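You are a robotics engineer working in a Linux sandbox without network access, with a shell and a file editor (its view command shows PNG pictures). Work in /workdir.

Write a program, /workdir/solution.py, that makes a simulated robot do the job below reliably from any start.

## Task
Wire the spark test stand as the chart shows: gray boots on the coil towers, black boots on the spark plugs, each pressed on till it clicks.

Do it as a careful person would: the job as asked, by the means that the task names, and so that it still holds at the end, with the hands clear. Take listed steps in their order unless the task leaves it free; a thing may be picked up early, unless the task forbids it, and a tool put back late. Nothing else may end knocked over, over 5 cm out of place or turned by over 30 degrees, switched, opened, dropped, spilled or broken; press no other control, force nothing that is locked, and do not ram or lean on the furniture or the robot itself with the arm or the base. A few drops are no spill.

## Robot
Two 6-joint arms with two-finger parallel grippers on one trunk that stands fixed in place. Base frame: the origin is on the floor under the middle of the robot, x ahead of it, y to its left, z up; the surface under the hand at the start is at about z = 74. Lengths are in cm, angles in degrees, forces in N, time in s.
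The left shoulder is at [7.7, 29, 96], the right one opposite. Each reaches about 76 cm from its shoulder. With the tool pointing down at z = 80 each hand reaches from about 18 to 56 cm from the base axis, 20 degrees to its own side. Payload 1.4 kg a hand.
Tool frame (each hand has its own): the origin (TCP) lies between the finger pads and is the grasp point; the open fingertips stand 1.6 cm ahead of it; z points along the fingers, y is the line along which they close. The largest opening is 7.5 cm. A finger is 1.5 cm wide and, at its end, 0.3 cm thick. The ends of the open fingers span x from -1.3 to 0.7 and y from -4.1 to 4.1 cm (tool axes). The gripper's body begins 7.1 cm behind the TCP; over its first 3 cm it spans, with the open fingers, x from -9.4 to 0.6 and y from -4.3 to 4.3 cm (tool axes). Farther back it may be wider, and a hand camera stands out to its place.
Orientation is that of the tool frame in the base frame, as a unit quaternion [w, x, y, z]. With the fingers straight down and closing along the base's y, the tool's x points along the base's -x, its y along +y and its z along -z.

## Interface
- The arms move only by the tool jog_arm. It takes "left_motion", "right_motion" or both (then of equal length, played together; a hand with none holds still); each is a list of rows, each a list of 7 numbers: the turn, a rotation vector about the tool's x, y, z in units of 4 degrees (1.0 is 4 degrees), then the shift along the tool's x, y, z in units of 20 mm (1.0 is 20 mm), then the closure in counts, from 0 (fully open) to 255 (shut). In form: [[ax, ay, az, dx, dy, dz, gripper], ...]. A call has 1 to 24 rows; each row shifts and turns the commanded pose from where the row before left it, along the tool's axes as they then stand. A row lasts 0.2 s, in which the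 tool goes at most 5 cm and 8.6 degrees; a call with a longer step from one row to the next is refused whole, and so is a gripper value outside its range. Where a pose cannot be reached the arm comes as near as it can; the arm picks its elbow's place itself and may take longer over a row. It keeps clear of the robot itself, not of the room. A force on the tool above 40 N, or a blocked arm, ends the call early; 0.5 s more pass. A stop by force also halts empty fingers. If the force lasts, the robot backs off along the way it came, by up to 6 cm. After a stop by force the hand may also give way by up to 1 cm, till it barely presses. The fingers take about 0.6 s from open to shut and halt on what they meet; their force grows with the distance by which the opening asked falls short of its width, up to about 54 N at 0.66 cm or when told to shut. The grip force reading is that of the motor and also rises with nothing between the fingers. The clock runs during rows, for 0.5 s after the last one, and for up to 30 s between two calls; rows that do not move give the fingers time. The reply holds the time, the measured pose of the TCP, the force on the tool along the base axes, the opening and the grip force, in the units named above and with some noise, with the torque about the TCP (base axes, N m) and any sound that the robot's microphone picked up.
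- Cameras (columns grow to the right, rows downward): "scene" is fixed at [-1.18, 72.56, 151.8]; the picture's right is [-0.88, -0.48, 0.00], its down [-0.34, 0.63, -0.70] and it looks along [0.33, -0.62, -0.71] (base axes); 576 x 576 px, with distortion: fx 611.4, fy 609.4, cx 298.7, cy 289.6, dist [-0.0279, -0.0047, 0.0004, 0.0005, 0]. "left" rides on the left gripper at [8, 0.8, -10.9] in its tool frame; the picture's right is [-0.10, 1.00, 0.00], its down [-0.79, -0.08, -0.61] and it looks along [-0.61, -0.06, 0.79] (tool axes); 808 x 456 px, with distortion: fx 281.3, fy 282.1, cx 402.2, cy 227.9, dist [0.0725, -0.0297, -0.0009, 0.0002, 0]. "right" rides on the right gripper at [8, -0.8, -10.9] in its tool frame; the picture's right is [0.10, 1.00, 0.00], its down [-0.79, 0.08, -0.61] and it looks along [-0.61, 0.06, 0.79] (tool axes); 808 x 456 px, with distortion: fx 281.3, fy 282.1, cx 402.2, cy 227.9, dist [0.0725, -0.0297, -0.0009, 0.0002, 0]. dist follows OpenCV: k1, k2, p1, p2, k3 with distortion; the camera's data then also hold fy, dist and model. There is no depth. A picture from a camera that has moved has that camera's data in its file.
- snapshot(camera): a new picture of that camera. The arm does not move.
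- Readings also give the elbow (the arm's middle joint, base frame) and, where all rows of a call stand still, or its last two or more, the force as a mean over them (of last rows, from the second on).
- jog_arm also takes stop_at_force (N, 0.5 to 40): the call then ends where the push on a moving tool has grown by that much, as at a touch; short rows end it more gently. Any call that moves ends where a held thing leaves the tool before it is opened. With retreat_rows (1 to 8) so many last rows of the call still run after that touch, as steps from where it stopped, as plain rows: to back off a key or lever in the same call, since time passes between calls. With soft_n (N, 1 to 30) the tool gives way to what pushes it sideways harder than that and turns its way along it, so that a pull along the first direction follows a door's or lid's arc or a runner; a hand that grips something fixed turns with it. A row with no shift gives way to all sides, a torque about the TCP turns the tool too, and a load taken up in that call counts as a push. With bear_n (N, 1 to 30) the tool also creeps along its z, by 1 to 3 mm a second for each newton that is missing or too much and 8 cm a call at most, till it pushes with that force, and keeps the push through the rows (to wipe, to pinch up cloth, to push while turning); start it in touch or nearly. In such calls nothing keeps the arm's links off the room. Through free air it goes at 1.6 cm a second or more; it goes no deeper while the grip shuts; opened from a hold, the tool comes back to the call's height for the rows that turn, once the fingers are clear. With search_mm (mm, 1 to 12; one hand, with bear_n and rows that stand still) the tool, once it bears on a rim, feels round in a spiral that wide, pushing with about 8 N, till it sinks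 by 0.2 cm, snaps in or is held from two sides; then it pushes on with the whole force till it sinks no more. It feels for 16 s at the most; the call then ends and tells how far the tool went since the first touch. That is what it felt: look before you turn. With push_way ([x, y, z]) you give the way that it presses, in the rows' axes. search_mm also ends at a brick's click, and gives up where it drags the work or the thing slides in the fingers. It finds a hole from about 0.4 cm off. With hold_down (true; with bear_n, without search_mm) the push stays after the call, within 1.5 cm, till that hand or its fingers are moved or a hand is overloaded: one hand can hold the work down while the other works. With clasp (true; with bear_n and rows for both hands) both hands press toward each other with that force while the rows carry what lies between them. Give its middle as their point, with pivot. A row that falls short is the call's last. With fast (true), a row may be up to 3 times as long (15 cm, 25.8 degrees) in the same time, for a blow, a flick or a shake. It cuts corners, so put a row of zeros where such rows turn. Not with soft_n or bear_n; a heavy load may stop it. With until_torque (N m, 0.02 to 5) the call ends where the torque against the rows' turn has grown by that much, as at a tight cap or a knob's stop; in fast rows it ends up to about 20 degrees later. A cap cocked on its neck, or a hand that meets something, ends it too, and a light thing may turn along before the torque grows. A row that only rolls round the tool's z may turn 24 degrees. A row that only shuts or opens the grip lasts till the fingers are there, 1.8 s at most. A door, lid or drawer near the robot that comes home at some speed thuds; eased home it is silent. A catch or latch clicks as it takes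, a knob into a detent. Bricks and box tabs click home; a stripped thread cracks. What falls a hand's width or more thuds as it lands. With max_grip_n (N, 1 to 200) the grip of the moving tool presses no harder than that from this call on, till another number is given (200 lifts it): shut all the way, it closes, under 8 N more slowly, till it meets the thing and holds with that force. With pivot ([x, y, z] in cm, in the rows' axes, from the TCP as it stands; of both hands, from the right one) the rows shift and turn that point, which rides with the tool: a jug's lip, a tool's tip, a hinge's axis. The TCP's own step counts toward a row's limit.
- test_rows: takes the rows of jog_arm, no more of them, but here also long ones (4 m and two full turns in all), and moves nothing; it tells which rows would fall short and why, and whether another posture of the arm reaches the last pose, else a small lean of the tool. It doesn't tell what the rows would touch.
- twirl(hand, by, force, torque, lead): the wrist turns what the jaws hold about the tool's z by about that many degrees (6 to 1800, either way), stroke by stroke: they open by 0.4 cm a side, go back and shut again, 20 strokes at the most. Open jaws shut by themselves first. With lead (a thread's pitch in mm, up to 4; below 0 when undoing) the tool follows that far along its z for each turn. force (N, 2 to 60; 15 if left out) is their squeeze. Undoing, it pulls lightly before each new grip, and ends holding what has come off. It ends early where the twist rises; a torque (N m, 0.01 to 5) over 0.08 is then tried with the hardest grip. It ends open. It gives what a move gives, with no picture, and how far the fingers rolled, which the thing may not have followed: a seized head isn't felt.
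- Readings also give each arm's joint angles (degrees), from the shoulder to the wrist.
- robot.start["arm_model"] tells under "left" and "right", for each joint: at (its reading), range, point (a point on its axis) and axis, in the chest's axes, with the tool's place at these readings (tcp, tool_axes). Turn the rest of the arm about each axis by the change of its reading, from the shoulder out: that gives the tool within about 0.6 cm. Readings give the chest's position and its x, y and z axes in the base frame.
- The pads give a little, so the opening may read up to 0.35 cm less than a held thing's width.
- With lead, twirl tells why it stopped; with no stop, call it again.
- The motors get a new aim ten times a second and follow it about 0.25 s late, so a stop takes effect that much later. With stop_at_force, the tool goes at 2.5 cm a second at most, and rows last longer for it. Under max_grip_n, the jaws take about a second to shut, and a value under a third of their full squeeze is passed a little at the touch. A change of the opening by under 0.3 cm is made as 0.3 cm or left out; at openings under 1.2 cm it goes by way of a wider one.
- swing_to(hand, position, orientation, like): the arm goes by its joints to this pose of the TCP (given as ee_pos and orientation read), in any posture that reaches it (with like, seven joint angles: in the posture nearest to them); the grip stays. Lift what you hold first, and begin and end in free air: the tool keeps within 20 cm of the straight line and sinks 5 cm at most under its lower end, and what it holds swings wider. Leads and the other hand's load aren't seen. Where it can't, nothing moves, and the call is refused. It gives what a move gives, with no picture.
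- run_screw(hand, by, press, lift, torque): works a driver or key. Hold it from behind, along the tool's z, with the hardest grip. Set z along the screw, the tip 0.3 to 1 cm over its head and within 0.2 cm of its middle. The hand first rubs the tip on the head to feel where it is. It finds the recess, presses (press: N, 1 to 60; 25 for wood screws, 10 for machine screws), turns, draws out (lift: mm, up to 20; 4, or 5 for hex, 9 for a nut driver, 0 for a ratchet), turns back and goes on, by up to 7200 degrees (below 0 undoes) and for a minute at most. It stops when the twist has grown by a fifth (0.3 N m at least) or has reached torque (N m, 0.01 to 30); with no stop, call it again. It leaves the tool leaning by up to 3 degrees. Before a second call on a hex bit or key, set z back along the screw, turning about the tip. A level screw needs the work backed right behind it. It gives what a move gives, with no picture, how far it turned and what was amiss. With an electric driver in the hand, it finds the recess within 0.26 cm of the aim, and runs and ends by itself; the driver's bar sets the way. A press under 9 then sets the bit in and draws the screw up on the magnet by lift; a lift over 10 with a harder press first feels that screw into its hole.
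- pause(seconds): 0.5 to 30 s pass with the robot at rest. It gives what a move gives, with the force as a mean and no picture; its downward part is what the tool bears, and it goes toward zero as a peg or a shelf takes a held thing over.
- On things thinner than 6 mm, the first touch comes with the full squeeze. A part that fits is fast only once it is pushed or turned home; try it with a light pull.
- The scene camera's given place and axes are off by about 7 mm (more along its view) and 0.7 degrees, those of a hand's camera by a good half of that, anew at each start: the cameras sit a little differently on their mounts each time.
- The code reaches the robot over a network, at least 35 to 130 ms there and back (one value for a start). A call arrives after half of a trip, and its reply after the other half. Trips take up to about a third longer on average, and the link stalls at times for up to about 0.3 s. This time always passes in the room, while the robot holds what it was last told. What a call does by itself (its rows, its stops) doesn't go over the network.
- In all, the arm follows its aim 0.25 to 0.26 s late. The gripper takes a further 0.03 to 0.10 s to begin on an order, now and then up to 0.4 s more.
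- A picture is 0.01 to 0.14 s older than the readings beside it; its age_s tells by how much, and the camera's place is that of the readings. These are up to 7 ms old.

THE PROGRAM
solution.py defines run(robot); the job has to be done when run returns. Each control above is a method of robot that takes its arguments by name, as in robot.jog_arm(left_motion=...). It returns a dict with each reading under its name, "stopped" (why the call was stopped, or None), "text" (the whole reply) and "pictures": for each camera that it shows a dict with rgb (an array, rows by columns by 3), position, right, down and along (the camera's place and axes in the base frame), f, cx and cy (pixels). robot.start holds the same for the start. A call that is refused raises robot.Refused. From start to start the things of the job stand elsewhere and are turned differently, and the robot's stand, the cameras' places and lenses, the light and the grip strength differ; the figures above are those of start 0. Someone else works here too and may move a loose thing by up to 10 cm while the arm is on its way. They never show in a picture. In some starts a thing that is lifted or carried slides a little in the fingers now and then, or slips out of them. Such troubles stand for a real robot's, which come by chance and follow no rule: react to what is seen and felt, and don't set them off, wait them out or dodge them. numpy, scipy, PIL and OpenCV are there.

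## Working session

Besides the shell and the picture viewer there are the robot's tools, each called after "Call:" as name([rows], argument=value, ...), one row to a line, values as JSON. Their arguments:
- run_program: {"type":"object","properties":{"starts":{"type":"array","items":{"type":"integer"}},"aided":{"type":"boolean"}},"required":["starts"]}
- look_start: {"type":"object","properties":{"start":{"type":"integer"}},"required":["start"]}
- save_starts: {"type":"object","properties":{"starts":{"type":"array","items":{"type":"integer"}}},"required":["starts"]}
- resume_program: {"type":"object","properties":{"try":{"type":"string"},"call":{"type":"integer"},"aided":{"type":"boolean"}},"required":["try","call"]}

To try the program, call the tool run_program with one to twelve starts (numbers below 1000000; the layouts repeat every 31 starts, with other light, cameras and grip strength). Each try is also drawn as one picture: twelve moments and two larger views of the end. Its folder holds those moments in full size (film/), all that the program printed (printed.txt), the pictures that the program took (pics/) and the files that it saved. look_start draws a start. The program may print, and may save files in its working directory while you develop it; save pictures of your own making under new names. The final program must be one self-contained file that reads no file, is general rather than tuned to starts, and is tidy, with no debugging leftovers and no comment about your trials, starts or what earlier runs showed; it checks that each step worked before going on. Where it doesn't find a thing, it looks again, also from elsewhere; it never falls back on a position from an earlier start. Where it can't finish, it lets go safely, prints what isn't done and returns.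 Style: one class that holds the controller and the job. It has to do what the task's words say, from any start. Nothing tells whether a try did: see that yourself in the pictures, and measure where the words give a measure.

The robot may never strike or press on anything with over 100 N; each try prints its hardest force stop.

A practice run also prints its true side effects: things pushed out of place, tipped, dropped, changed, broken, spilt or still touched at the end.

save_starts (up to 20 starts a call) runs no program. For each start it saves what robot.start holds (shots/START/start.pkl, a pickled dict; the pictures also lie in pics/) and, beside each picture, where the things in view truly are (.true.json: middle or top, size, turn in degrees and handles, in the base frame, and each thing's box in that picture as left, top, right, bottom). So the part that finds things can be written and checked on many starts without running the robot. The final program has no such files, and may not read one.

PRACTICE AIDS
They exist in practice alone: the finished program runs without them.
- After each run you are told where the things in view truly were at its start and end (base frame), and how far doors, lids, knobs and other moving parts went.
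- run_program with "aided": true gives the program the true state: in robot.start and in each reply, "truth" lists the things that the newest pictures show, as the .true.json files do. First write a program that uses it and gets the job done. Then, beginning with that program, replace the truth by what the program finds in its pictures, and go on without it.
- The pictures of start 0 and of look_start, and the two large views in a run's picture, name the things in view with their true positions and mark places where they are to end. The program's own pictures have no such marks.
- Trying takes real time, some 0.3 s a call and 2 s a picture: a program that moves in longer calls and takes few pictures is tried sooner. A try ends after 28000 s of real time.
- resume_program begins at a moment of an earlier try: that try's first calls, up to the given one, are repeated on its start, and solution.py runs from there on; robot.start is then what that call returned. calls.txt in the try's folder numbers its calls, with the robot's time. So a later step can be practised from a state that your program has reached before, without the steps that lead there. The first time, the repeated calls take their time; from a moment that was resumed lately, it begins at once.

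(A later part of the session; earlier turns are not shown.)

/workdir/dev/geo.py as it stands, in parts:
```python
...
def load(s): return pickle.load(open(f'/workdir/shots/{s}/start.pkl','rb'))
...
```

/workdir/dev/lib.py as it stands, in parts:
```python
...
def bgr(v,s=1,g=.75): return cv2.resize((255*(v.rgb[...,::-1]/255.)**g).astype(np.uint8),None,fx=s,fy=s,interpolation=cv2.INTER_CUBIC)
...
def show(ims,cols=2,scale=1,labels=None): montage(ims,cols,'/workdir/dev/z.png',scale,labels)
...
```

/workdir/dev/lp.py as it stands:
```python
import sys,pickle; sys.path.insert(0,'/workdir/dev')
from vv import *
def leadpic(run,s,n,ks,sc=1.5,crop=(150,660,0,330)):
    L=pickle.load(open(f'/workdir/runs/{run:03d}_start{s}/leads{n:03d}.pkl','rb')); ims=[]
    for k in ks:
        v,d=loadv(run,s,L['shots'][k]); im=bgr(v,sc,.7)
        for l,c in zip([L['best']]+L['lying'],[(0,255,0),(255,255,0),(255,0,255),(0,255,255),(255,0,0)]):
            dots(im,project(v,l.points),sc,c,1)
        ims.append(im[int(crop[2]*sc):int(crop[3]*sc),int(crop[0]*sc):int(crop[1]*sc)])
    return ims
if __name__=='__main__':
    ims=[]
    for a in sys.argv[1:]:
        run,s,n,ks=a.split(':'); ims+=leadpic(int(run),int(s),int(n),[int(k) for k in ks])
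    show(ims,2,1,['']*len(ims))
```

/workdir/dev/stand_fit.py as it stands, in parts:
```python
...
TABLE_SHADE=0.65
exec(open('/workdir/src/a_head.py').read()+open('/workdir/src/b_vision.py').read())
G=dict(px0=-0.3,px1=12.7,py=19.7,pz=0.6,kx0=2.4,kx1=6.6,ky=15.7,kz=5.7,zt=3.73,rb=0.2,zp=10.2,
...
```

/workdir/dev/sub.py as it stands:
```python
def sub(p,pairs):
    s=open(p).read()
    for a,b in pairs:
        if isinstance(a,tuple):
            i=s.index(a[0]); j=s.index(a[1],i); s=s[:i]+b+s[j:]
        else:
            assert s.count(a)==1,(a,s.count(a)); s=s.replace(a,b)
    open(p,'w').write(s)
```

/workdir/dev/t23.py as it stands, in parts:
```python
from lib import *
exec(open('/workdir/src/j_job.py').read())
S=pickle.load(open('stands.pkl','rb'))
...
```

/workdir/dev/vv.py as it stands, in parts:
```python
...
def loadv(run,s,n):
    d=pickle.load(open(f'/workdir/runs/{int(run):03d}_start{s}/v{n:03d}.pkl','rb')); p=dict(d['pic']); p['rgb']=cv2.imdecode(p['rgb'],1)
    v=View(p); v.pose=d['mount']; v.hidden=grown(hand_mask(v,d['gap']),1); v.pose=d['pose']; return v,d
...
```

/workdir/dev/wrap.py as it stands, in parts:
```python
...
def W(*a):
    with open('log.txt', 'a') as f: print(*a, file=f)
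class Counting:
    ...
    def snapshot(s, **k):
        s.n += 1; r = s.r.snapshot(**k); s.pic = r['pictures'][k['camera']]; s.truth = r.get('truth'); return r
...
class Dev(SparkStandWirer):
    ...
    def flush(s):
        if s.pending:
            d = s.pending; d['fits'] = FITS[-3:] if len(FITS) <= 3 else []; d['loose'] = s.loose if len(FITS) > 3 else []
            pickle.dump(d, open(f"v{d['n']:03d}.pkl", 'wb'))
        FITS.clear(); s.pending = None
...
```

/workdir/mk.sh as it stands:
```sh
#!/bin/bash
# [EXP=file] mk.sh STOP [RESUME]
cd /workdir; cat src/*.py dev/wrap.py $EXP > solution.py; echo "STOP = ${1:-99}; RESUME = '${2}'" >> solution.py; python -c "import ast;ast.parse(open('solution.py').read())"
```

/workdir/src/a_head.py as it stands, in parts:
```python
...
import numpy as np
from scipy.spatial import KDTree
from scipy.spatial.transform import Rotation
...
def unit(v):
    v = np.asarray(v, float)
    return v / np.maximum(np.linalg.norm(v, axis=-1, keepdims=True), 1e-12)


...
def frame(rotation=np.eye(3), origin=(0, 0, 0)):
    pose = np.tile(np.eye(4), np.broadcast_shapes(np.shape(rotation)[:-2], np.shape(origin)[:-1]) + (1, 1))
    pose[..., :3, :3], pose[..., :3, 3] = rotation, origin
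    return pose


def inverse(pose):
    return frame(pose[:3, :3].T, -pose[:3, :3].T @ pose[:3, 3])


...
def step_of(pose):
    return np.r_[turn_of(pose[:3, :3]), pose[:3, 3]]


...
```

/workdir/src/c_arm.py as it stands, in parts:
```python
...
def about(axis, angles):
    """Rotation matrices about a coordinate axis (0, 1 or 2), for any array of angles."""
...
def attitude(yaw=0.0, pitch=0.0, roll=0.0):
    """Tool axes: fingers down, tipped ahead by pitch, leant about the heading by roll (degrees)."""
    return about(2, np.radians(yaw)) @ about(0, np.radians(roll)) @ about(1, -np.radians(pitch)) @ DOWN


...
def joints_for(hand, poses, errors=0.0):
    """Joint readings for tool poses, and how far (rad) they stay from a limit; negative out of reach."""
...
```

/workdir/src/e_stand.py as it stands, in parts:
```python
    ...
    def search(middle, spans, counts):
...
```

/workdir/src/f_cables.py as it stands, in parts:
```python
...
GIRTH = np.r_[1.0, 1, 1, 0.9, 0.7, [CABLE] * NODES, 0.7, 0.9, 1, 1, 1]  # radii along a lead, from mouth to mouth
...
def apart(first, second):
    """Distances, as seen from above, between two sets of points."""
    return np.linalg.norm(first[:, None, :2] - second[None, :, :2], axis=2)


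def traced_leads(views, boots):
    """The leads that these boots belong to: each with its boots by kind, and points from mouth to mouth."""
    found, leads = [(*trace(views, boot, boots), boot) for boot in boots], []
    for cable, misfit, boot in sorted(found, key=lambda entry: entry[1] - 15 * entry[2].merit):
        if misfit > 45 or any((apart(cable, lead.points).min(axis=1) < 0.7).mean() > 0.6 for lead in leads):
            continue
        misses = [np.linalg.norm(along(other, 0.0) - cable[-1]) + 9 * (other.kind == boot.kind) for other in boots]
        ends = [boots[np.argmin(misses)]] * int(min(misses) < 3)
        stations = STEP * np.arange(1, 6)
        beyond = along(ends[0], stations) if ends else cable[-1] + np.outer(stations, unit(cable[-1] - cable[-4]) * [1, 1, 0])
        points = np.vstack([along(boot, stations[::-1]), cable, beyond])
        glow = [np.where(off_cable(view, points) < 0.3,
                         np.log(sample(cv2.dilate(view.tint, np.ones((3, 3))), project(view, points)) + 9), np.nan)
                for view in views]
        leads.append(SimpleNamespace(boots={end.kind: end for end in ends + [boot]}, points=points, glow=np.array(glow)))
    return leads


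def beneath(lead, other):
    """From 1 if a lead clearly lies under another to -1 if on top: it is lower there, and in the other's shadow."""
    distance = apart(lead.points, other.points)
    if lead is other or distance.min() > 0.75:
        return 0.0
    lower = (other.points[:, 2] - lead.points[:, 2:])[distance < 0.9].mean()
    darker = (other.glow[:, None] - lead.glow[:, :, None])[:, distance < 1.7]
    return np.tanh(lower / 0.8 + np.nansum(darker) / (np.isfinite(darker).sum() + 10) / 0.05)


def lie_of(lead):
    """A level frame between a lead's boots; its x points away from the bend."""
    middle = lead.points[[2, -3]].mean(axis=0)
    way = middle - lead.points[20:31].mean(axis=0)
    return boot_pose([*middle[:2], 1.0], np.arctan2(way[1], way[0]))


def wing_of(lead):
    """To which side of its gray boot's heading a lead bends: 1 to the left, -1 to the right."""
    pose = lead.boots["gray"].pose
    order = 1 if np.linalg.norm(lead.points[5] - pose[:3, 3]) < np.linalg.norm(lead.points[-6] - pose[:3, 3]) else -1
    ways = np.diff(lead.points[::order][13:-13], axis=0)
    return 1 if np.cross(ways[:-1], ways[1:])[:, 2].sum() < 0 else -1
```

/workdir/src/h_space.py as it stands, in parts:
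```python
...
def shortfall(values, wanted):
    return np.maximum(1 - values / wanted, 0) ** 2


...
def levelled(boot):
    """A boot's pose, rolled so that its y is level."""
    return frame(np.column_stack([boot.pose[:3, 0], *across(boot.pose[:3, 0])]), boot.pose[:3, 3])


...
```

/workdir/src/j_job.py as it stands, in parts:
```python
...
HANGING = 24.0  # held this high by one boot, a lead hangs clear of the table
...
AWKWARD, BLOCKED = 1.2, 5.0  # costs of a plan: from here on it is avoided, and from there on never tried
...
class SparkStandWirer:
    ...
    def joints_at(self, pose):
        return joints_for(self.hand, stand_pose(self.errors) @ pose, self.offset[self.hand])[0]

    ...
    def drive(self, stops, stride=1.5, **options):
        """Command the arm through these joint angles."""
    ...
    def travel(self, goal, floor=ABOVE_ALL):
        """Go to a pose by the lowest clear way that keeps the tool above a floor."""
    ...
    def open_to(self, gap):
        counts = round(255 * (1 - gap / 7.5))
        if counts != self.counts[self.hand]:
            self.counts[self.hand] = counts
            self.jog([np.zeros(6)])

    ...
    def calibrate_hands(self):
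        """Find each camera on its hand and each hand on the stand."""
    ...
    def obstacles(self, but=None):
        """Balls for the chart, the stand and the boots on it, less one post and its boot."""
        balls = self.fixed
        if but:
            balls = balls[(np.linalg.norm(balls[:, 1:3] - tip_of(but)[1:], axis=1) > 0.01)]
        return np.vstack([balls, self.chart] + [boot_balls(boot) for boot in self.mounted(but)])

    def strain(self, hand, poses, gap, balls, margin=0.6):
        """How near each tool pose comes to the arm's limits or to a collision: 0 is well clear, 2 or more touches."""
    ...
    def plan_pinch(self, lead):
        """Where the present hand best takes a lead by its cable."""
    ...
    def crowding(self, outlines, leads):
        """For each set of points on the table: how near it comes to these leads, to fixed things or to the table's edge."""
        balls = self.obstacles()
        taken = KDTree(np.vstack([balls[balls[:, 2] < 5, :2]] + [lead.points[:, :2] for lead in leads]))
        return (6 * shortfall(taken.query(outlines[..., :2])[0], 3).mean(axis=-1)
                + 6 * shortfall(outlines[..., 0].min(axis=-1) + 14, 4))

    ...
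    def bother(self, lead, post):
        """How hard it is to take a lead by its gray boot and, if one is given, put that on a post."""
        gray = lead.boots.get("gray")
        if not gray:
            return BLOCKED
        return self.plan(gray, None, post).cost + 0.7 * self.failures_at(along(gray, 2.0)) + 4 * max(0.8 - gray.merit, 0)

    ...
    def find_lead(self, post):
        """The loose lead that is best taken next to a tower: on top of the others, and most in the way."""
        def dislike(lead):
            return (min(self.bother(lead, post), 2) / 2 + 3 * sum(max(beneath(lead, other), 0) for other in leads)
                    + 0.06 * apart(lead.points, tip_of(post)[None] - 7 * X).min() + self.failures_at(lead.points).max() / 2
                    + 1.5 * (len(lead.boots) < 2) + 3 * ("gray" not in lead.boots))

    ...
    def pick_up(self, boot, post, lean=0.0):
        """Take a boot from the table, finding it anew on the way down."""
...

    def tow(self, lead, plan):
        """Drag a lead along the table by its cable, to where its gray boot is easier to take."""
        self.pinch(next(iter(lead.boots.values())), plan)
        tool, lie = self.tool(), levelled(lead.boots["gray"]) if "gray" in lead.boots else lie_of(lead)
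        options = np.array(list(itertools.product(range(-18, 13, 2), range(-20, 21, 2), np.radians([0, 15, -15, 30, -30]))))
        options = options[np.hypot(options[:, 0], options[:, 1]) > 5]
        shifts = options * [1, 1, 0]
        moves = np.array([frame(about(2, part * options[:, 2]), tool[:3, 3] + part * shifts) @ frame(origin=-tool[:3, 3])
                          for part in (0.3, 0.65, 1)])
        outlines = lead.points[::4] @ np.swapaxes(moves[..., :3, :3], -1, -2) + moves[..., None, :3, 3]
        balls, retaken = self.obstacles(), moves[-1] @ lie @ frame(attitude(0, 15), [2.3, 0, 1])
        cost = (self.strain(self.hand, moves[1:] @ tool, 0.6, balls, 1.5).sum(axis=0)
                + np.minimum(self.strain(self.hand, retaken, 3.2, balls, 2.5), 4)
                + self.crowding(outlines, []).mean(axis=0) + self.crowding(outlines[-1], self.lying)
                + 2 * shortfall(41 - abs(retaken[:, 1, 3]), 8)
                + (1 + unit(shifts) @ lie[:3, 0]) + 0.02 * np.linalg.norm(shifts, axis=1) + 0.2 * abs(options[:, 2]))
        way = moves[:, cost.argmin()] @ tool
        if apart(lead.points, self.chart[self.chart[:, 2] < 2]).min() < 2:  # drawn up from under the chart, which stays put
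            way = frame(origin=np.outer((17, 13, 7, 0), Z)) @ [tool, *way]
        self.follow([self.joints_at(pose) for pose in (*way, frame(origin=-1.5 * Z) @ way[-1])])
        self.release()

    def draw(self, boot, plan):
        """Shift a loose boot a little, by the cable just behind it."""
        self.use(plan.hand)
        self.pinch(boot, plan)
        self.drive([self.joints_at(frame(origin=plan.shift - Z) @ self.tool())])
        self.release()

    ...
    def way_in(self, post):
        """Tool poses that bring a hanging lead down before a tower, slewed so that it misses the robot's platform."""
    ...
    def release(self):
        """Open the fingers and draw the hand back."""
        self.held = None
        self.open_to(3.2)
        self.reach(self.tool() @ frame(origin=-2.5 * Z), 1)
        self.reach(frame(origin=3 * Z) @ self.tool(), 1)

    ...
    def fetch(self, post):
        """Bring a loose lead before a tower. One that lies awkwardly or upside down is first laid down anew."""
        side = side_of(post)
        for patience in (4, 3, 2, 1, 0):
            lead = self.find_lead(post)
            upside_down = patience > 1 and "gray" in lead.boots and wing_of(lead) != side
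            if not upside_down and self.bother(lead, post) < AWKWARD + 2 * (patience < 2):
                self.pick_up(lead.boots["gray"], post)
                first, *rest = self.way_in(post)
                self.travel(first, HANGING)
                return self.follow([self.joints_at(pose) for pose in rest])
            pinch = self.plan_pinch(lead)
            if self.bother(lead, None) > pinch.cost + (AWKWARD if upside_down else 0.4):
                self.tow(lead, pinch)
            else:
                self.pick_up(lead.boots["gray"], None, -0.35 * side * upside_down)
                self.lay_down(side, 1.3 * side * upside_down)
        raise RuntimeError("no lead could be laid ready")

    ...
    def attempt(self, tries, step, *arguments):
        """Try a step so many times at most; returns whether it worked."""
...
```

```bash
cd /workdir; sed -n '/== op 7 /,/== op 10 /p' runs/031_start337/log.txt | grep -v "^      c\|    plan\|reach" | cut -c1-210; cd dev; python - <<'E'
from vv import *
import lp
ims=lp.leadpic(31,337,77,[2,3],1.5,(150,680,0,340))
for n in (84,85,87,88):
    v,d=loadv(31,337,n); ims.append(bgr(v,1.5,.7)[:510,225:1020])
show(ims,2,1,['']*6)
E
```

```text
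== op 7 G->G c399 t546 real 1067
    travel c400 t551 r [ -4.42 -26.01  16.54] y90 l0 p-0 err [ 0.09  0.16 -0.04] q [ 17.   0. 121.  57.  88. -78.]
    look 74 c401 r share 0.73 at [ -4.27 -25.75  16.48] y90 l-0 p0 corr [ 0.06  0.1  -0.03] [ 0.04 -0.18  0.11] gap 2.9 cpu 1.8
    travel c402 t555 r [ 15.58 -26.01  16.54] y90 l0 p-0 err [-0.03 -0.22  0.01] q [  9.  43.  61.  74.  88. -86.]
    look 75 c403 r share 0.94 at [ 15.52 -26.04  16.47] y90 l-0 p0 corr [-0.03  0.18 -0.09] [ 0.17 -0.1   0.35] gap 2.9 cpu 1.6
    travel c404 t558 r [ 13.58 -40.01  16.54] y90 l0 p-0 err [-0.14 -0.06  0.07] q [  -9.   38.   70.   70.   88. -104.]
    look 76 c405 r share -1.00 at [ 13.44 -40.06  16.61] y90 l0 p-0 corr [0. 0. 0.] [0. 0. 0.] gap 2.9 cpu 1.7
    travel c406 t563 r [ -4.42 -40.01  16.54] y90 l0 p-0 err [ 0.06  0.06 -0.11] q [ -15.   -0.  122.   57.   88. -109.]
    look 77 c407 r share -1.00 at [ -4.36 -39.95  16.44] y90 l0 p-0 corr [0. 0. 0.] [0. 0. 0.] gap 2.9 cpu 1.6
    loose b[  0.38 -29.24   0.71] yaw110 up-1 m0.98; b[ 12.57 -29.37   0.48] yaw54 up-5 m0.97; g[ -0.9  -31.16   0.86] yaw137 up11 m0.92; g[ 10.26 -29.12   0.06] yaw82 up-7 m0.77; g[  7.09 -41.57   1.  ] yaw-34
    # LEAD look 77 g[ 10.26 -29.12   0.06] yaw82 up-7 m0.77 wing -1 ends 2 others 1
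    travel c409 t571 r [ 11.03 -28.74   5.9 ] y81 l7 p10 err [-0.14 -0.2   0.32] q [  1.  43.  84.  56.  77. -85.]
    look 78 c410 r share 0.92 at [ 10.93 -28.64   6.16] y81 l7 p10 corr [ 0.04  0.29 -0.06] [ 0.04 -0.27  0.01] gap 3.23 cpu 2.6
    look 79 c412 r share 0.00 at [  9.01 -29.11   4.14] y82 l-14 p11 corr [0. 0. 0.] [0. 0. 0.] gap 3.23 cpu 1.7
    look 80 c415 r share 0.00 at [  9.56 -29.13   2.12] y80 l-14 p14 corr [0. 0. 0.] [0. 0. 0.] gap 3.2 cpu 2.0
    boot g[ 10.13 -29.34   1.13] yaw81 up6 m0.91 
    squeeze gap 1.19 60.0
    follow c417 [  8.62 -29.12   5.83] y80 l-14 p14 F [2.5, -0.5, -1.9] gap 1.19
    follow c418 [ -5.82 -25.65  25.12] y58 l-0 p9 F [2.2, 0.6, 0.6] gap 1.19
    travel c418 t583 r [ -5.88 -25.81  25.08] y57 l0 p8 err [0.06 0.16 0.04] q [ 11.  -7. 107.  72.  82. -51.]
    follow c419 [ -5.72 -13.83  10.02] y34 l0 p9 F [0.5, 0.4, 1.0] gap 1.19
    follow c420 [ -3.22 -10.03   4.81] y0 l0 p8 F [-0.7, -1.4, 1.2] gap 1.85
    travel c420 t589 r [ -3.18 -10.     4.84] y0 l0 p8 err [-0.04 -0.03 -0.03] q [ 34.  27. 117.  28.  92.  28.]
    look 81 c421 r share 0.87 at [ -3.11 -10.14   4.8 ] y0 l0 p8 corr [ 0.11 -0.11 -0.02] [ 0.06 -0.01 -0.18] gap 1.85 cpu 2.4
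    held moved 0.03 grip [ 2.28 -0.01  1.07] y0 l-0 p9 mouth [ -1.2  -10.12   3.7 ] 
    look 82 c425 r share 0.85 at [-2.66 -9.92  4.72] y0 l-0 p9 corr [-0.1   0.11 -0.04] [-0.01  0.01  0.24] gap 1.91 cpu 2.0
    held moved 0.02 grip [ 2.28 -0.01  1.07] y0 l-0 p9 mouth [-0.75 -9.9   3.63] 
    slide G 3.2
      !! call 441 None ['heard: snap']
    look 83 c446 r share 0.80 at [-0.33 -9.91 10.1 ] y0 l-0 p9 corr [-0.05 -0.04  0.08] [-0.05  0.26 -0.21] gap 3.2 cpu 1.8
    seen G g[ -0.53 -10.02   3.79] yaw1 up1 m1.04 mouth [1.57 0.   0.05]
== op 8 G->6 c446 t614 real 1225
    travel c447 t616 r [ -3.44 -16.58  12.79] y-0 l0 p-0 err [-0.2   0.09  0.1 ] q [ 22.  17. 111.  51.  88.  18.]
    look 84 c448 r share 0.74 at [ -3.64 -16.51  12.97] y-0 l-0 p0 corr [ 0.   -0.02  0.08] [-0.07 -0.01 -0.21] gap 3.2 cpu 1.8
    travel c449 t622 r [ -4.09 -19.3   12.79] y60 l0 p-0 err [ 0.03 -0.09  0.04] q [ 26.  13. 116.  50.  88. -39.]
    look 85 c450 r share 0.87 at [ -4.05 -19.48  12.94] y60 l0 p0 corr [ 0.01 -0.09  0.1 ] [ 0.   -0.12  0.05] gap 3.2 cpu 1.7
    loose b[ -1.75 -12.98   0.81] yaw-44 up-1 m1.03
    # BLACK look 85 b[ -1.75 -12.98   0.81] yaw-44 up-1 m1.03
    # DRAW b[ -1.75 -12.98   0.81] yaw-44 up-1 m1.03 (-1, -4, 0) right 3.73 [-5.19 -9.66  1.97] y-26 l-8 p17
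    # PINCH look 86
    travel c452 t632 r [-5.19 -9.66  5.97] y-26 l-8 p17 err [ 0.12  0.06 -0.29] q [ 41.  25. 116.  37. 107.  61.]
    look 86 c453 r share 0.79 at [-5.07 -9.59  5.65] y-26 l-8 p17 corr [-0.    0.01 -0.03] [ 0.12 -0.2   0.09] gap 2.11 cpu 2.1
    # NOTE c453 look 86 the cable isn't where it was seen
== op 9 G->6 c456 t636 real 1262
    travel c457 t639 r [ -3.44 -16.58  12.79] y-0 l0 p-0 err [ 0.07 -0.08  0.09] q [ 22.  17. 110.  51.  88.  17.]
    look 87 c458 r share 0.76 at [ -3.36 -16.71  12.91] y-0 l-0 p0 corr [ 0.01 -0.06  0.02] [ 0.05 -0.02 -0.23] gap 3.2 cpu 1.8
    travel c459 t646 r [ -4.09 -19.3   12.79] y60 l0 p-0 err [0.05 0.03 0.1 ] q [ 26.  13. 116.  50.  88. -39.]
    look 88 c460 r share 0.86 at [ -4.04 -19.38  13.01] y60 l-0 p-0 corr [ 0.   -0.11  0.12] [-0.02 -0.06 -0.13] gap 3.2 cpu 1.7
    loose b[ -1.78 -13.03   0.96] yaw-44 up1 m0.96
    # BLACK look 88 b[ -1.78 -13.03   0.96] yaw-44 up1 m0.96
    # DRAW b[ -1.78 -13.03   0.96] yaw-44 up1 m0.96 (-1, -4, 0) left 3.96 [-5.23 -9.72  1.98] y-26 l-8 p20
    travel c461 t657 r [-15.91 -50.76  26.96] y-63 l-2 p2 err [ 0.07 -0.28 -0.08] q [-58.   5.  91.  80.  90.  -0.]
    # PINCH look 89
    travel c464 t664 l [-5.23 -9.72  5.98] y-26 l-8 p20 err [0.04 0.04 0.17] q [55. 44. 86. 31. 91. 29.]
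    look 89 c465 l share 0.84 at [-5.41 -9.32  6.07] y-26 l-8 p20 corr [-0.22  0.36 -0.08] [ 0.2   0.33 -0.02] gap 2.15 cpu 2.0
    squeeze gap 0.49 60.1
    follow c472 [-4.96 -8.69  3.59] y-24 l-9 p19 F [5.2, -9.2, -14.7] gap 0.49
    travel c478 t684 l [-17.05  53.75  26.84] y60 l2 p5 err [-0.28  0.38 -0.16] q [-59.   5.  93.  79.  90.  -1.]
    travel c479 t688 r [ -3.44 -16.58  12.79] y-0 l0 p-0 err [0.2  0.24 0.03] q [ 22.  18. 110.  51.  88.  17.]
    look 90 c480 r share 0.77 at [ -3.24 -16.29  12.93] y0 l-0 p-0 corr [0.   0.04 0.11] [-0.07  0.08 -0.15] gap 3.2 cpu 2.2
    travel c481 t694 r [ -4.09 -19.3   12.79] y60 l0 p-0 err [0.22 0.11 0.14] q [ 26.  13. 115.  50.  88. -39.]
    look 91 c482 r share 0.88 at [ -3.86 -19.31  13.03] y59 l-0 p0 corr [-0.   -0.12  0.1 ] [-0.01 -0.1  -0.05] gap 3.2 cpu 1.8
    loose g[-13.98 -23.12   1.04] yaw-82 up0 m1.04; b[-10.46 -23.24   0.9 ] yaw-87 up1 m1.04; b[ -2.82 -16.61   1.65] yaw-49 up-7 m1.04; g[-17.7  -11.3    1.11] yaw-110 up0 m0.60
    # BLACK look 91 b[-10.46 -23.24   0.9 ] yaw-87 up1 m1.04
    travel c485 t706 r [-10.45 -23.41   6.8 ] y-87 l0 p18 err [0.09 0.11 0.08] q [ 18.  -0. 146.  38. 105. 102.]
    look 92 c486 r share 0.00 at [-10.36 -23.3    6.88] y-87 l0 p17 corr [0. 0. 0.] [0. 0. 0.] gap 2.9 cpu 1.6
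    look 93 c488 r share 0.00 at [-10.62 -23.38   4.03] y-87 l0 p9 corr [0. 0. 0.] [0. 0. 0.] gap 2.9 cpu 1.9
    look 94 c491 r share 0.00 at [-10.62 -23.57   1.57] y-87 l0 p9 corr [0. 0. 0.] [0. 0. 0.] gap 2.9 cpu 1.6
    boot b[-10.7  -23.26   0.92] yaw-87 up5 m1.04 
    squeeze gap 1.65 60.0
    follow c493 [-10.88 -23.32   5.29] y-86 l-1 p9 F [0.6, -0.9, -2.2] gap 1.65
    follow c494 [ 2.6  -6.24 14.06] y-0 l-1 p5 F [-0.8, -0.3, 0.2] gap 1.65
    travel c494 t719 r [ 2.39 -6.   13.98] y0 l0 p5 err [ 0.22 -0.24  0.08] q [33. 34. 82. 59. 91. 28.]
    look 95 c495 r share 0.74 at [ 2.63 -6.36 14.07] y-0 l-1 p5 corr [ 0.03 -0.12  0.01] [-0.31  0.15 -0.23] gap 1.65 cpu 2.2
    held moved 0.08 grip [ 2.92 -0.12  0.56] y2 l-0 p8 mouth [ 4.85 -6.33 13.38] 
    look 96 c499 r share 0.73 at [ 3.02 -6.11 10.9 ] y2 l-0 p8 corr [-0.06  0.05  0.01] [ 0.04 -0.14  0.06] gap 1.65 cpu 2.0
    held moved 0.07 grip [ 2.98 -0.09  0.58] y1 l-0 p5 mouth [ 5.23 -5.99 10.42] 
    slide 6 1.9
    look 97 c515 r share 0.64 at [ 5.67 -5.96 16.06] y1 l1 p5 corr [-0.04  0.1  -0.05] [0.2  0.18 0.29] gap 2.97 cpu 1.9
    seen 6 b[ 4.87 -6.12 10.29] yaw3 up-1 m1.01 mouth [ 1.56  0.01 -0.11]
== op 10 H->H c515 t738 real 1475
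```

View /workdir/dev/z.png

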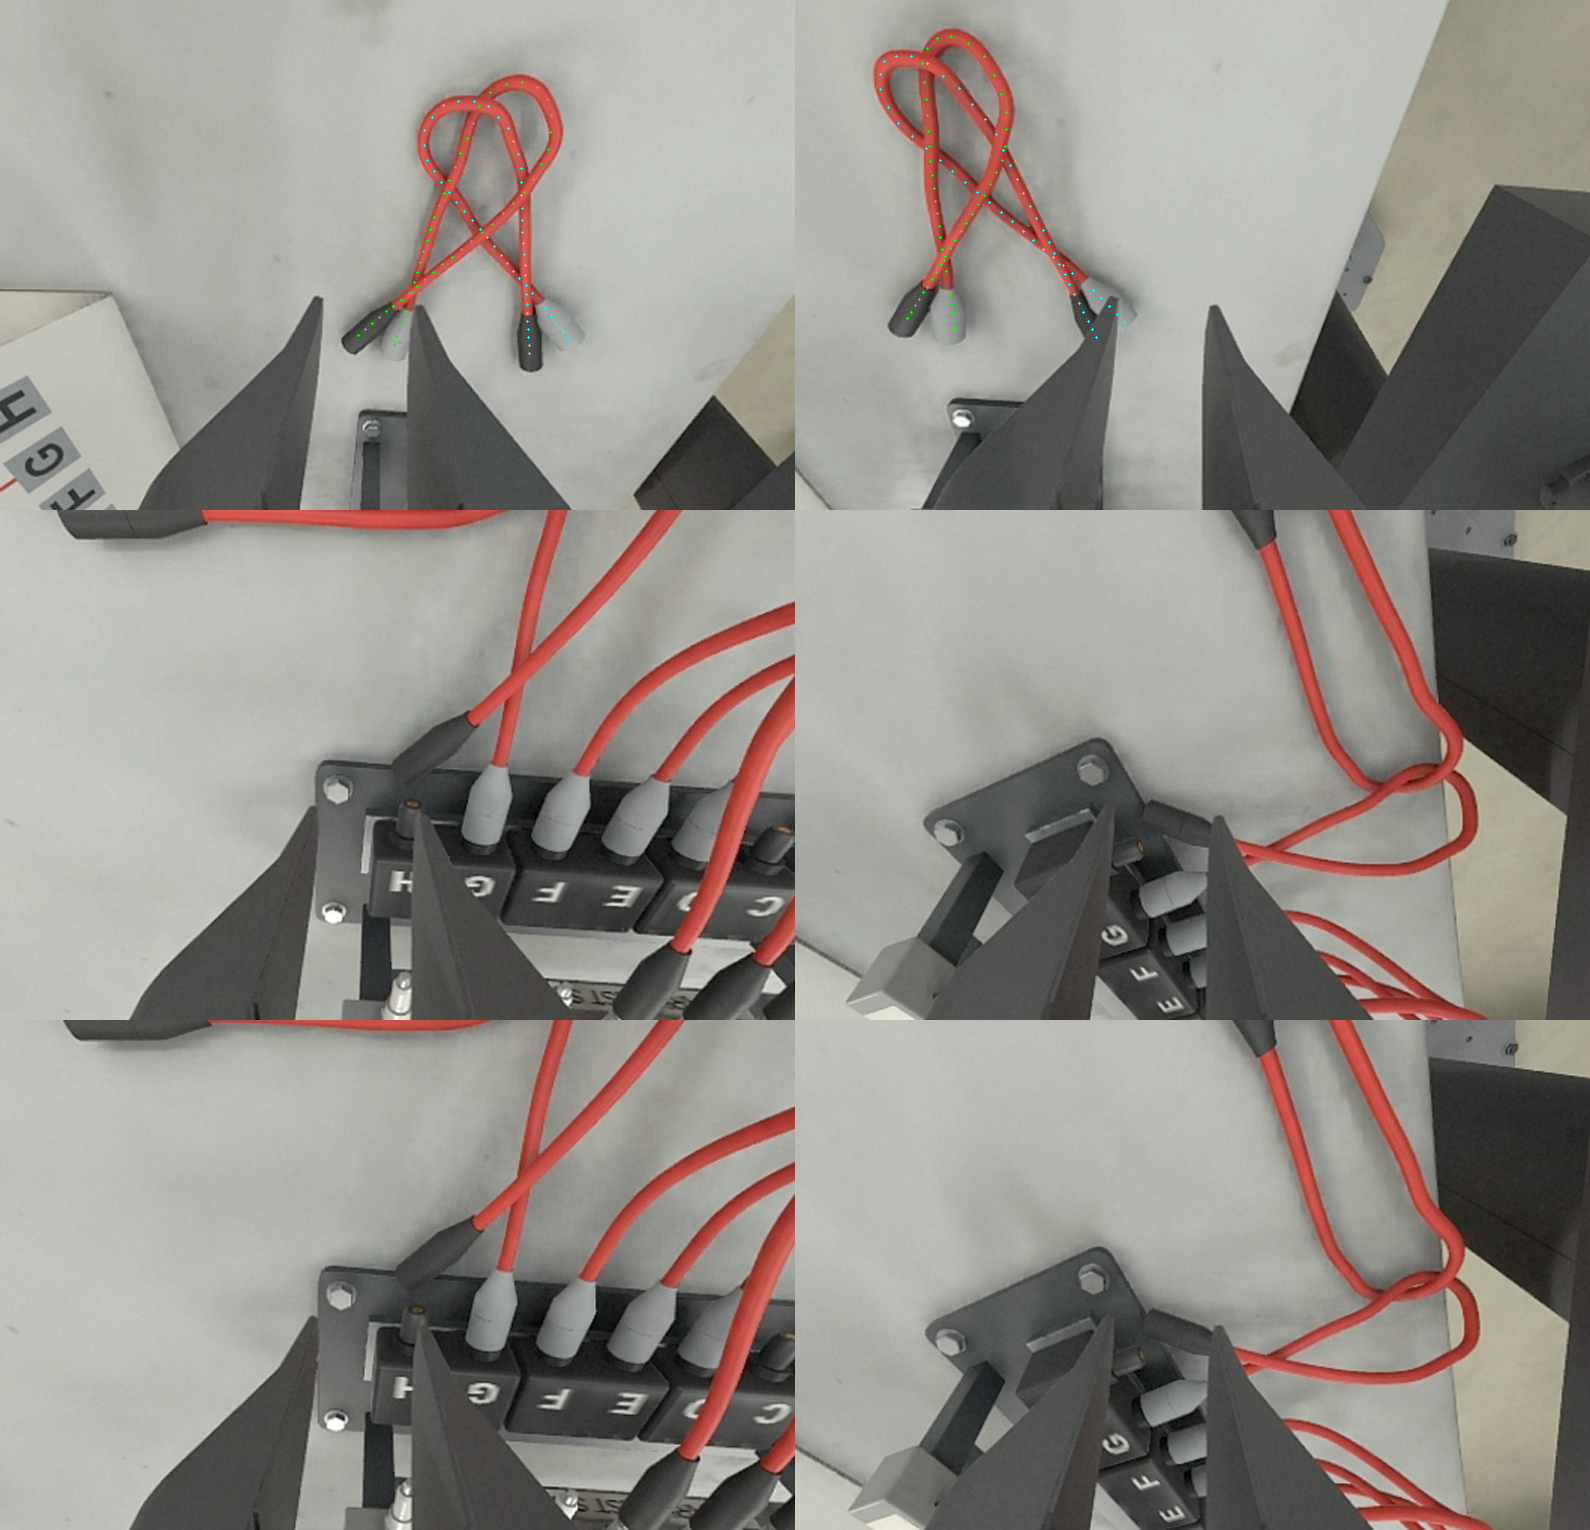

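```bash
cd /workdir; cp -r src old/src_v31; python - <<'E'
import sys; sys.path.insert(0,'dev')
from sub import sub
sub('src/a_head.py',[("from scipy.spatial import KDTree","from scipy.ndimage import minimum_filter\nfrom scipy.spatial import KDTree")])
sub('src/f_cables.py',[
(("def beneath(lead, other):","def lie_of(lead):"),'''def beneath(lead, other):
    """From 0 to 1: how clearly a lead passes under another somewhere. It is lower there, and in the other's shadow."""
    distance, lower = apart(lead.points, other.points), other.points[:, 2] - lead.points[:, 2:]
    darker, signs = other.glow[:, None] - lead.glow[:, :, None], [0.0]
    for i, j in np.argwhere((distance == minimum_filter(distance, 7)) & (distance < 0.75) & (abs(lower) < 3.5)):
        near = (distance < 1.7) & np.outer(*(abs(np.arange(len(GIRTH)) - node) < 3 for node in (i, j)))
        signs.append(lower[i, j] / 1.5 + 20 * np.nansum(darker[:, near]) / (np.isfinite(darker[:, near]).sum() + 5))
    return np.tanh(max(signs)) * (lead is not other)


'''),
])
sub('src/j_job.py',[
("3 * sum(max(beneath(lead, other), 0) for other in leads)","3 * sum(beneath(lead, other) for other in leads)"),
(("    def tow(self, lead, plan):","    def draw(self, boot, plan):"),'''    def tow(self, lead, plan, lift):
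        """Take a lead by its bend to where its gray boot is easier to take: along the table, or lifted clear of all."""
        self.pinch(next(iter(lead.boots.values())), plan)
        tool, lie = self.tool(), levelled(lead.boots["gray"]) if "gray" in lead.boots else lie_of(lead)
        options = np.array(list(itertools.product(range(-22, 15, 2), range(-20, 21, 2), np.radians([0, 15, -15, 30, -30]))))
        options = options[np.hypot(options[:, 0], options[:, 1]) > 5]
        shifts = options * [1, 1, 0]
        moves = np.array([frame(about(2, part * options[:, 2]), tool[:3, 3] + part * shifts) @ frame(origin=-tool[:3, 3])
                          for part in ([1] if lift else [0.3, 0.65, 1])])
        outlines = lead.points[::4] @ np.swapaxes(moves[..., :3, :3], -1, -2) + moves[..., None, :3, 3]
        balls, retaken = self.obstacles(), moves[-1] @ lie @ frame(attitude(0, 15), [2.3, 0, 1])
        cost = (self.strain(self.hand, moves[-2:] @ tool, 0.6, balls, 1.5).sum(axis=0)
                + np.minimum(self.strain(self.hand, retaken, 3.2, balls, 2.5), 4)
                + self.crowding(outlines, []).mean(axis=0) + (1 + 2 * lift) * self.crowding(outlines[-1], self.lying)
                + 2 * shortfall(41 - abs(retaken[:, 1, 3]), 8) + (1 + unit(shifts) @ lie[:3, 0]) * (not lift)
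                + 0.02 * np.linalg.norm(shifts, axis=1) + 0.2 * abs(options[:, 2]))
        way = moves[:, cost.argmin()] @ tool
        if lift:
            ahead = (moves[-1, cost.argmin()] @ lie_of(lead))[:3, 0]
            self.travel(frame(origin=8 * ahead + 17 * Z) @ way[-1], HANGING)
            way = frame(origin=[2 * ahead + 7 * Z, 0 * Z]) @ way[-1]
        self.follow([self.joints_at(pose) for pose in (*way, frame(origin=-1.5 * Z) @ way[-1])])
        self.release()

'''),
(("        for patience in (4, 3, 2, 1, 0):\n            lead = self.find_lead(post)","            else:\n                self.pick_up(lead.boots[\"gray\"], None"),'''        for patience in (5, 4, 3, 2, 1, 0):
            lead = self.find_lead(post)
            upside_down = patience > 1 and "gray" in lead.boots and wing_of(lead) != side
            caught = patience > 1 and any(beneath(lead, other) > 0.4 for other in self.lying)
            if not (upside_down or caught) and self.bother(lead, post) < AWKWARD + 2 * (patience < 2):
                self.pick_up(lead.boots["gray"], post)
                first, *rest = self.way_in(post)
                self.travel(first, HANGING)
                return self.follow([self.joints_at(pose) for pose in rest])
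            pinch = self.plan_pinch(lead)
            if self.bother(lead, None) + 3 * caught > pinch.cost + (AWKWARD if upside_down else 0.4):
                self.tow(lead, pinch, caught)
'''),
])
E
cat > dev/x2.py <<'E'

import re
def probe(robot):
    d = Dev(Counting(robot)); h = d.hand = 'right'; out = []
    d.open_to(3.2); d.drive([joints_for(h, frame(attitude(0, 0), [32, -28, 92]))[0]], 4.5)
    def row(a, b): return [*map(float, step_of(inverse(a) @ b) / np.repeat([np.radians(4), 2], 3)), d.counts[h]]
    for att in ((0, -4, 0), (0, 15, 0), (-35, 5, 0), (60, 10, 0)):
        for y in range(-42, -14, 3):
            for z in (77, 79, 81, 83, 86, 90, 95):
                R = attitude(*att); xs = 32 - 0.8 * np.arange(24)
                P = [d.aim[h]] + [frame(R, [x, y, z]) for x in xs]
                t = robot.test_rows(right_motion=[row(a, b) for a, b in zip(P, P[1:])])['text']
                m = re.search(r'\(row (\d+): (.*?); short by ([\d.]+) cm and ([\d.]+)', t)
                if m: out.append((att, y, z, xs[int(m[1]) - 1] + float(m[3]), int(m[1]), m[2]))
    pickle.dump(out, open('probe.pkl', 'wb'))
class X2(Dev):
    def scene(s, tag):
        s.k = getattr(s, 'k', 0) + 1
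        cv2.imwrite(f'sc{s.k:02d}{tag}.png', s.robot.r.snapshot(camera='scene')['pictures']['scene']['rgb'][..., ::-1])
        cv2.imwrite(f'ha{s.k:02d}{tag}.png', s.robot.r.snapshot(camera=s.hand)['pictures'][s.hand]['rgb'][..., ::-1])
    def follow(s, stops):
        if getattr(s, 'watch', 0) and s.held and len(stops) > 1:
            for q in stops: super().follow([q]); s.scene('f')
        else: super().follow(stops)
    def run(s):
        s.calibrate_hands()
        for post in 'AH':
            for k in range(3):
                best = s.find_lead(post); leads = [best] + s.lying
                B = [max(beneath(l, o) for o in leads) for l in leads]; W('    # BENEATH', np.round(B, 2))
                woven = [l for l in leads if any(min(beneath(l, o), beneath(o, l)) > 0.4 for o in leads)]
                if not woven: break
                plans = []
                for l in woven:
                    s.lying = [o for o in leads if o is not l]; plans.append((s.plan_pinch(l), l))
                p, l = min(plans, key=lambda e: e[0].cost); s.lying = [o for o in leads if o is not l]
                s.watch = 1; s.attempt(1, lambda: s.tow(l, p, True)); s.watch = 0; s.scene('e')
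def run(robot):
    p = robot.start['left_ee_pos']
    W(p)
    if PROBE(robot): return probe(robot)
    d = X2(Counting(robot)); d.t0 = time.time()
    try: d.run()
    except Exception: W(traceback.format_exc())
    d.flush()
PROBE = lambda robot: os.getcwd().endswith('start0')
E
EXP=dev/x2.py ./mk.sh 99; cd dev; cat > t51.py <<'E'
from vv import *
import glob,re
for f in sorted(glob.glob('/workdir/runs/0[23]*/leads*.pkl')):
    run,s,n=map(int,re.findall(r'(\d+)_start(\d+)/leads(\d+)',f)[0])
    if run<27: continue
    L=pickle.load(open(f,'rb')); b=L['best']
    if b is None or not hasattr(b,'glow'): continue
    C=[(round(float(beneath(b,o)),2),round(float(beneath(o,b)),2)) for o in L['lying']]
    if any(c[0]>0.1 for c in C): print(run,s,s%31,n,C)
E
python t51.py
```

```text
27 34 3 8 [(0.0, 0.0), (0.12, 0.0), (0.0, 0.0)]
28 59 28 34 [(0.0, 0.0), (0.0, 0.0), (0.0, 0.0), (0.69, 0.97), (0.0, 0.0)]
29 105 12 247 [(0.63, 0.19), (0.0, 0.0)]
29 44 13 56 [(0.0, 0.0), (0.0, 0.99), (0.0, 1.0), (0.49, 0.44)]
29 83 21 121 [(0.92, 0.94), (0.0, 0.0)]
29 83 21 128 [(0.0, 0.0), (0.68, 0.93)]
29 83 21 153 [(0.0, 0.0), (0.66, 0.0)]
29 90 28 163 [(0.0, 0.0), (0.91, 0.53), (0.0, 0.0)]
31 310 0 156 [(0.37, 0.72)]
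31 313 3 8 [(0.77, 0.6), (0.0, 0.0), (0.0, 0.0)]
31 326 16 157 [(0.0, 0.0), (0.6, 0.98), (0.0, 0.0), (0.0, 0.0), (0.0, 0.47)]
31 326 16 182 [(0.0, 0.0), (0.82, 0.72)]
31 328 18 83 [(0.0, 0.0), (0.0, 0.0), (0.54, 1.0), (0.0, 0.0)]
31 328 18 101 [(0.0, 1.0), (0.69, 0.96)]
31 337 27 77 [(0.98, 1.0)]
31 340 30 26 [(0.0, 0.0), (0.91, 0.93), (0.0, 0.0)]
31 340 30 146 [(0.63, 1.0)]
```

```bash
cd /workdir/dev; cat > t51.py <<'E'
from vv import *
import glob,re,itertools
for f in sorted(glob.glob('/workdir/runs/0[23]*/leads*.pkl')):
    run,s,n=map(int,re.findall(r'(\d+)_start(\d+)/leads(\d+)',f)[0])
    if run<27: continue
    L=pickle.load(open(f,'rb')); b=L['best']
    if b is None or not hasattr(b,'glow'): continue
    A=[b]+L['lying']; out=[]
    for (i,p),(j,q) in itertools.combinations(enumerate(A),2):
        sh=[k for k in p.boots if k in q.boots and p.boots[k] is q.boots[k]]
        ov=(apart(p.points[5:-5],q.points).min(axis=1)<0.7).mean()
        if sh or ov>0.25: out.append(f"{i}{j} {sh} ov{ov:.2f} ends{len(p.boots)}{len(q.boots)} zmax {p.points[:,2].max():.0f},{q.points[:,2].max():.0f} b{beneath(p,q):.1f},{beneath(q,p):.1f}")
    if out: print(run,s,s%31,n,' | '.join(out))
E
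python t51.py
```

```text
27 34 3 32 23 ['gray', 'black'] ov0.54 ends22 zmax 1,1 b1.0,0.7
27 47 16 27 23 [] ov0.29 ends21 zmax 1,1 b1.0,0.1
28 59 28 34 04 ['gray'] ov0.54 ends21 zmax 4,7 b0.7,1.0
29 105 12 8 34 ['gray', 'black'] ov0.54 ends22 zmax 2,1 b0.3,0.3
29 105 12 119 23 ['gray'] ov0.46 ends21 zmax 1,2 b0.8,0.3 | 24 [] ov0.56 ends21 zmax 1,8 b0.7,0.3 | 34 [] ov0.56 ends11 zmax 2,8 b0.3,0.6
29 105 12 137 12 [] ov0.63 ends21 zmax 1,1 b0.0,0.6
29 105 12 155 01 [] ov0.59 ends21 zmax 1,8 b0.0,0.6
29 105 12 247 01 [] ov0.56 ends12 zmax 18,2 b0.6,0.2 | 12 ['black'] ov0.37 ends21 zmax 2,1 b0.1,1.0
29 41 10 8 13 [] ov0.27 ends22 zmax 1,1 b0.5,1.0
29 41 10 144 12 [] ov0.29 ends22 zmax 1,1 b0.7,0.9
29 41 10 163 01 ['gray'] ov0.44 ends22 zmax 1,1 b0.0,1.0
29 44 13 33 45 ['black', 'gray'] ov0.49 ends22 zmax 1,1 b0.4,0.4
29 44 13 51 23 ['black', 'gray'] ov0.49 ends22 zmax 1,1 b0.7,0.8
29 44 13 56 04 ['black', 'gray'] ov0.37 ends22 zmax 1,2 b0.5,0.4 | 23 ['gray'] ov0.51 ends21 zmax 1,1 b0.4,1.0
29 83 21 153 02 ['black'] ov0.44 ends21 zmax 1,1 b0.7,0.0
29 90 28 140 23 ['gray'] ov0.15 ends21 zmax 6,1 b0.5,0.0
29 90 28 163 02 ['black'] ov0.49 ends21 zmax 1,14 b0.9,0.5 | 13 ['gray'] ov0.15 ends21 zmax 6,1 b0.0,0.2
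29 90 28 172 12 ['gray'] ov0.12 ends21 zmax 6,1 b0.9,0.0
29 90 28 190 01 ['gray'] ov0.12 ends21 zmax 6,1 b0.0,0.3
30 41 10 8 12 [] ov0.27 ends22 zmax 1,1 b0.9,1.0
31 310 0 156 01 [] ov0.27 ends22 zmax 1,1 b0.4,0.7
31 313 3 32 23 ['black', 'gray'] ov0.56 ends22 zmax 0,-0 b0.9,0.8
31 319 9 8 24 [] ov0.56 ends21 zmax 1,1 b0.8,1.0
31 319 9 150 12 ['gray'] ov0.59 ends21 zmax 1,1 b0.0,0.9
31 326 16 22 34 ['gray'] ov0.41 ends21 zmax 1,1 b1.0,0.0
31 326 16 27 23 ['black'] ov0.59 ends21 zmax 1,7 b0.3,0.8 | 45 ['gray'] ov0.54 ends12 zmax 5,3 b0.4,0.4
31 326 16 41 23 ['black'] ov0.56 ends21 zmax 1,7 b0.3,0.9 | 45 ['gray'] ov0.39 ends21 zmax 1,1 b0.9,0.4
31 326 16 157 02 ['black'] ov0.51 ends21 zmax 1,8 b0.6,1.0 | 05 [] ov0.32 ends21 zmax 1,1 b0.0,0.5 | 15 [] ov0.34 ends21 zmax 1,1 b0.4,0.4 | 34 ['gray'] ov0.46 ends21 zmax 7,4 b0.8,0.0
31 326 16 182 02 ['gray'] ov0.41 ends21 zmax 2,1 b0.8,0.7
31 328 18 83 03 ['gray'] ov0.41 ends12 zmax 1,1 b0.5,1.0 | 24 ['gray'] ov0.12 ends21 zmax 6,1 b0.9,0.0
31 328 18 101 02 ['gray', 'black'] ov0.51 ends22 zmax 6,1 b0.7,1.0
```

```bash
cd /workdir; python - <<'E'
import sys; sys.path.insert(0,'dev')
from sub import sub
sub('src/f_cables.py',[
("""        if misfit > 45 or any((apart(cable, lead.points).min(axis=1) < 0.7).mean() > 0.6 for lead in leads):
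            continue
""","""        overlaps = [(apart(cable, lead.points).min(axis=1) < 0.7).mean() + 0.35 * (lead.boots.get(boot.kind) is boot)
                    for lead in leads]
        if misfit > 45 or max(overlaps, default=0) > 0.6:
            continue
"""),
])
E
EXP=dev/x2.py ./mk.sh 99
```

```text
(no output)
```

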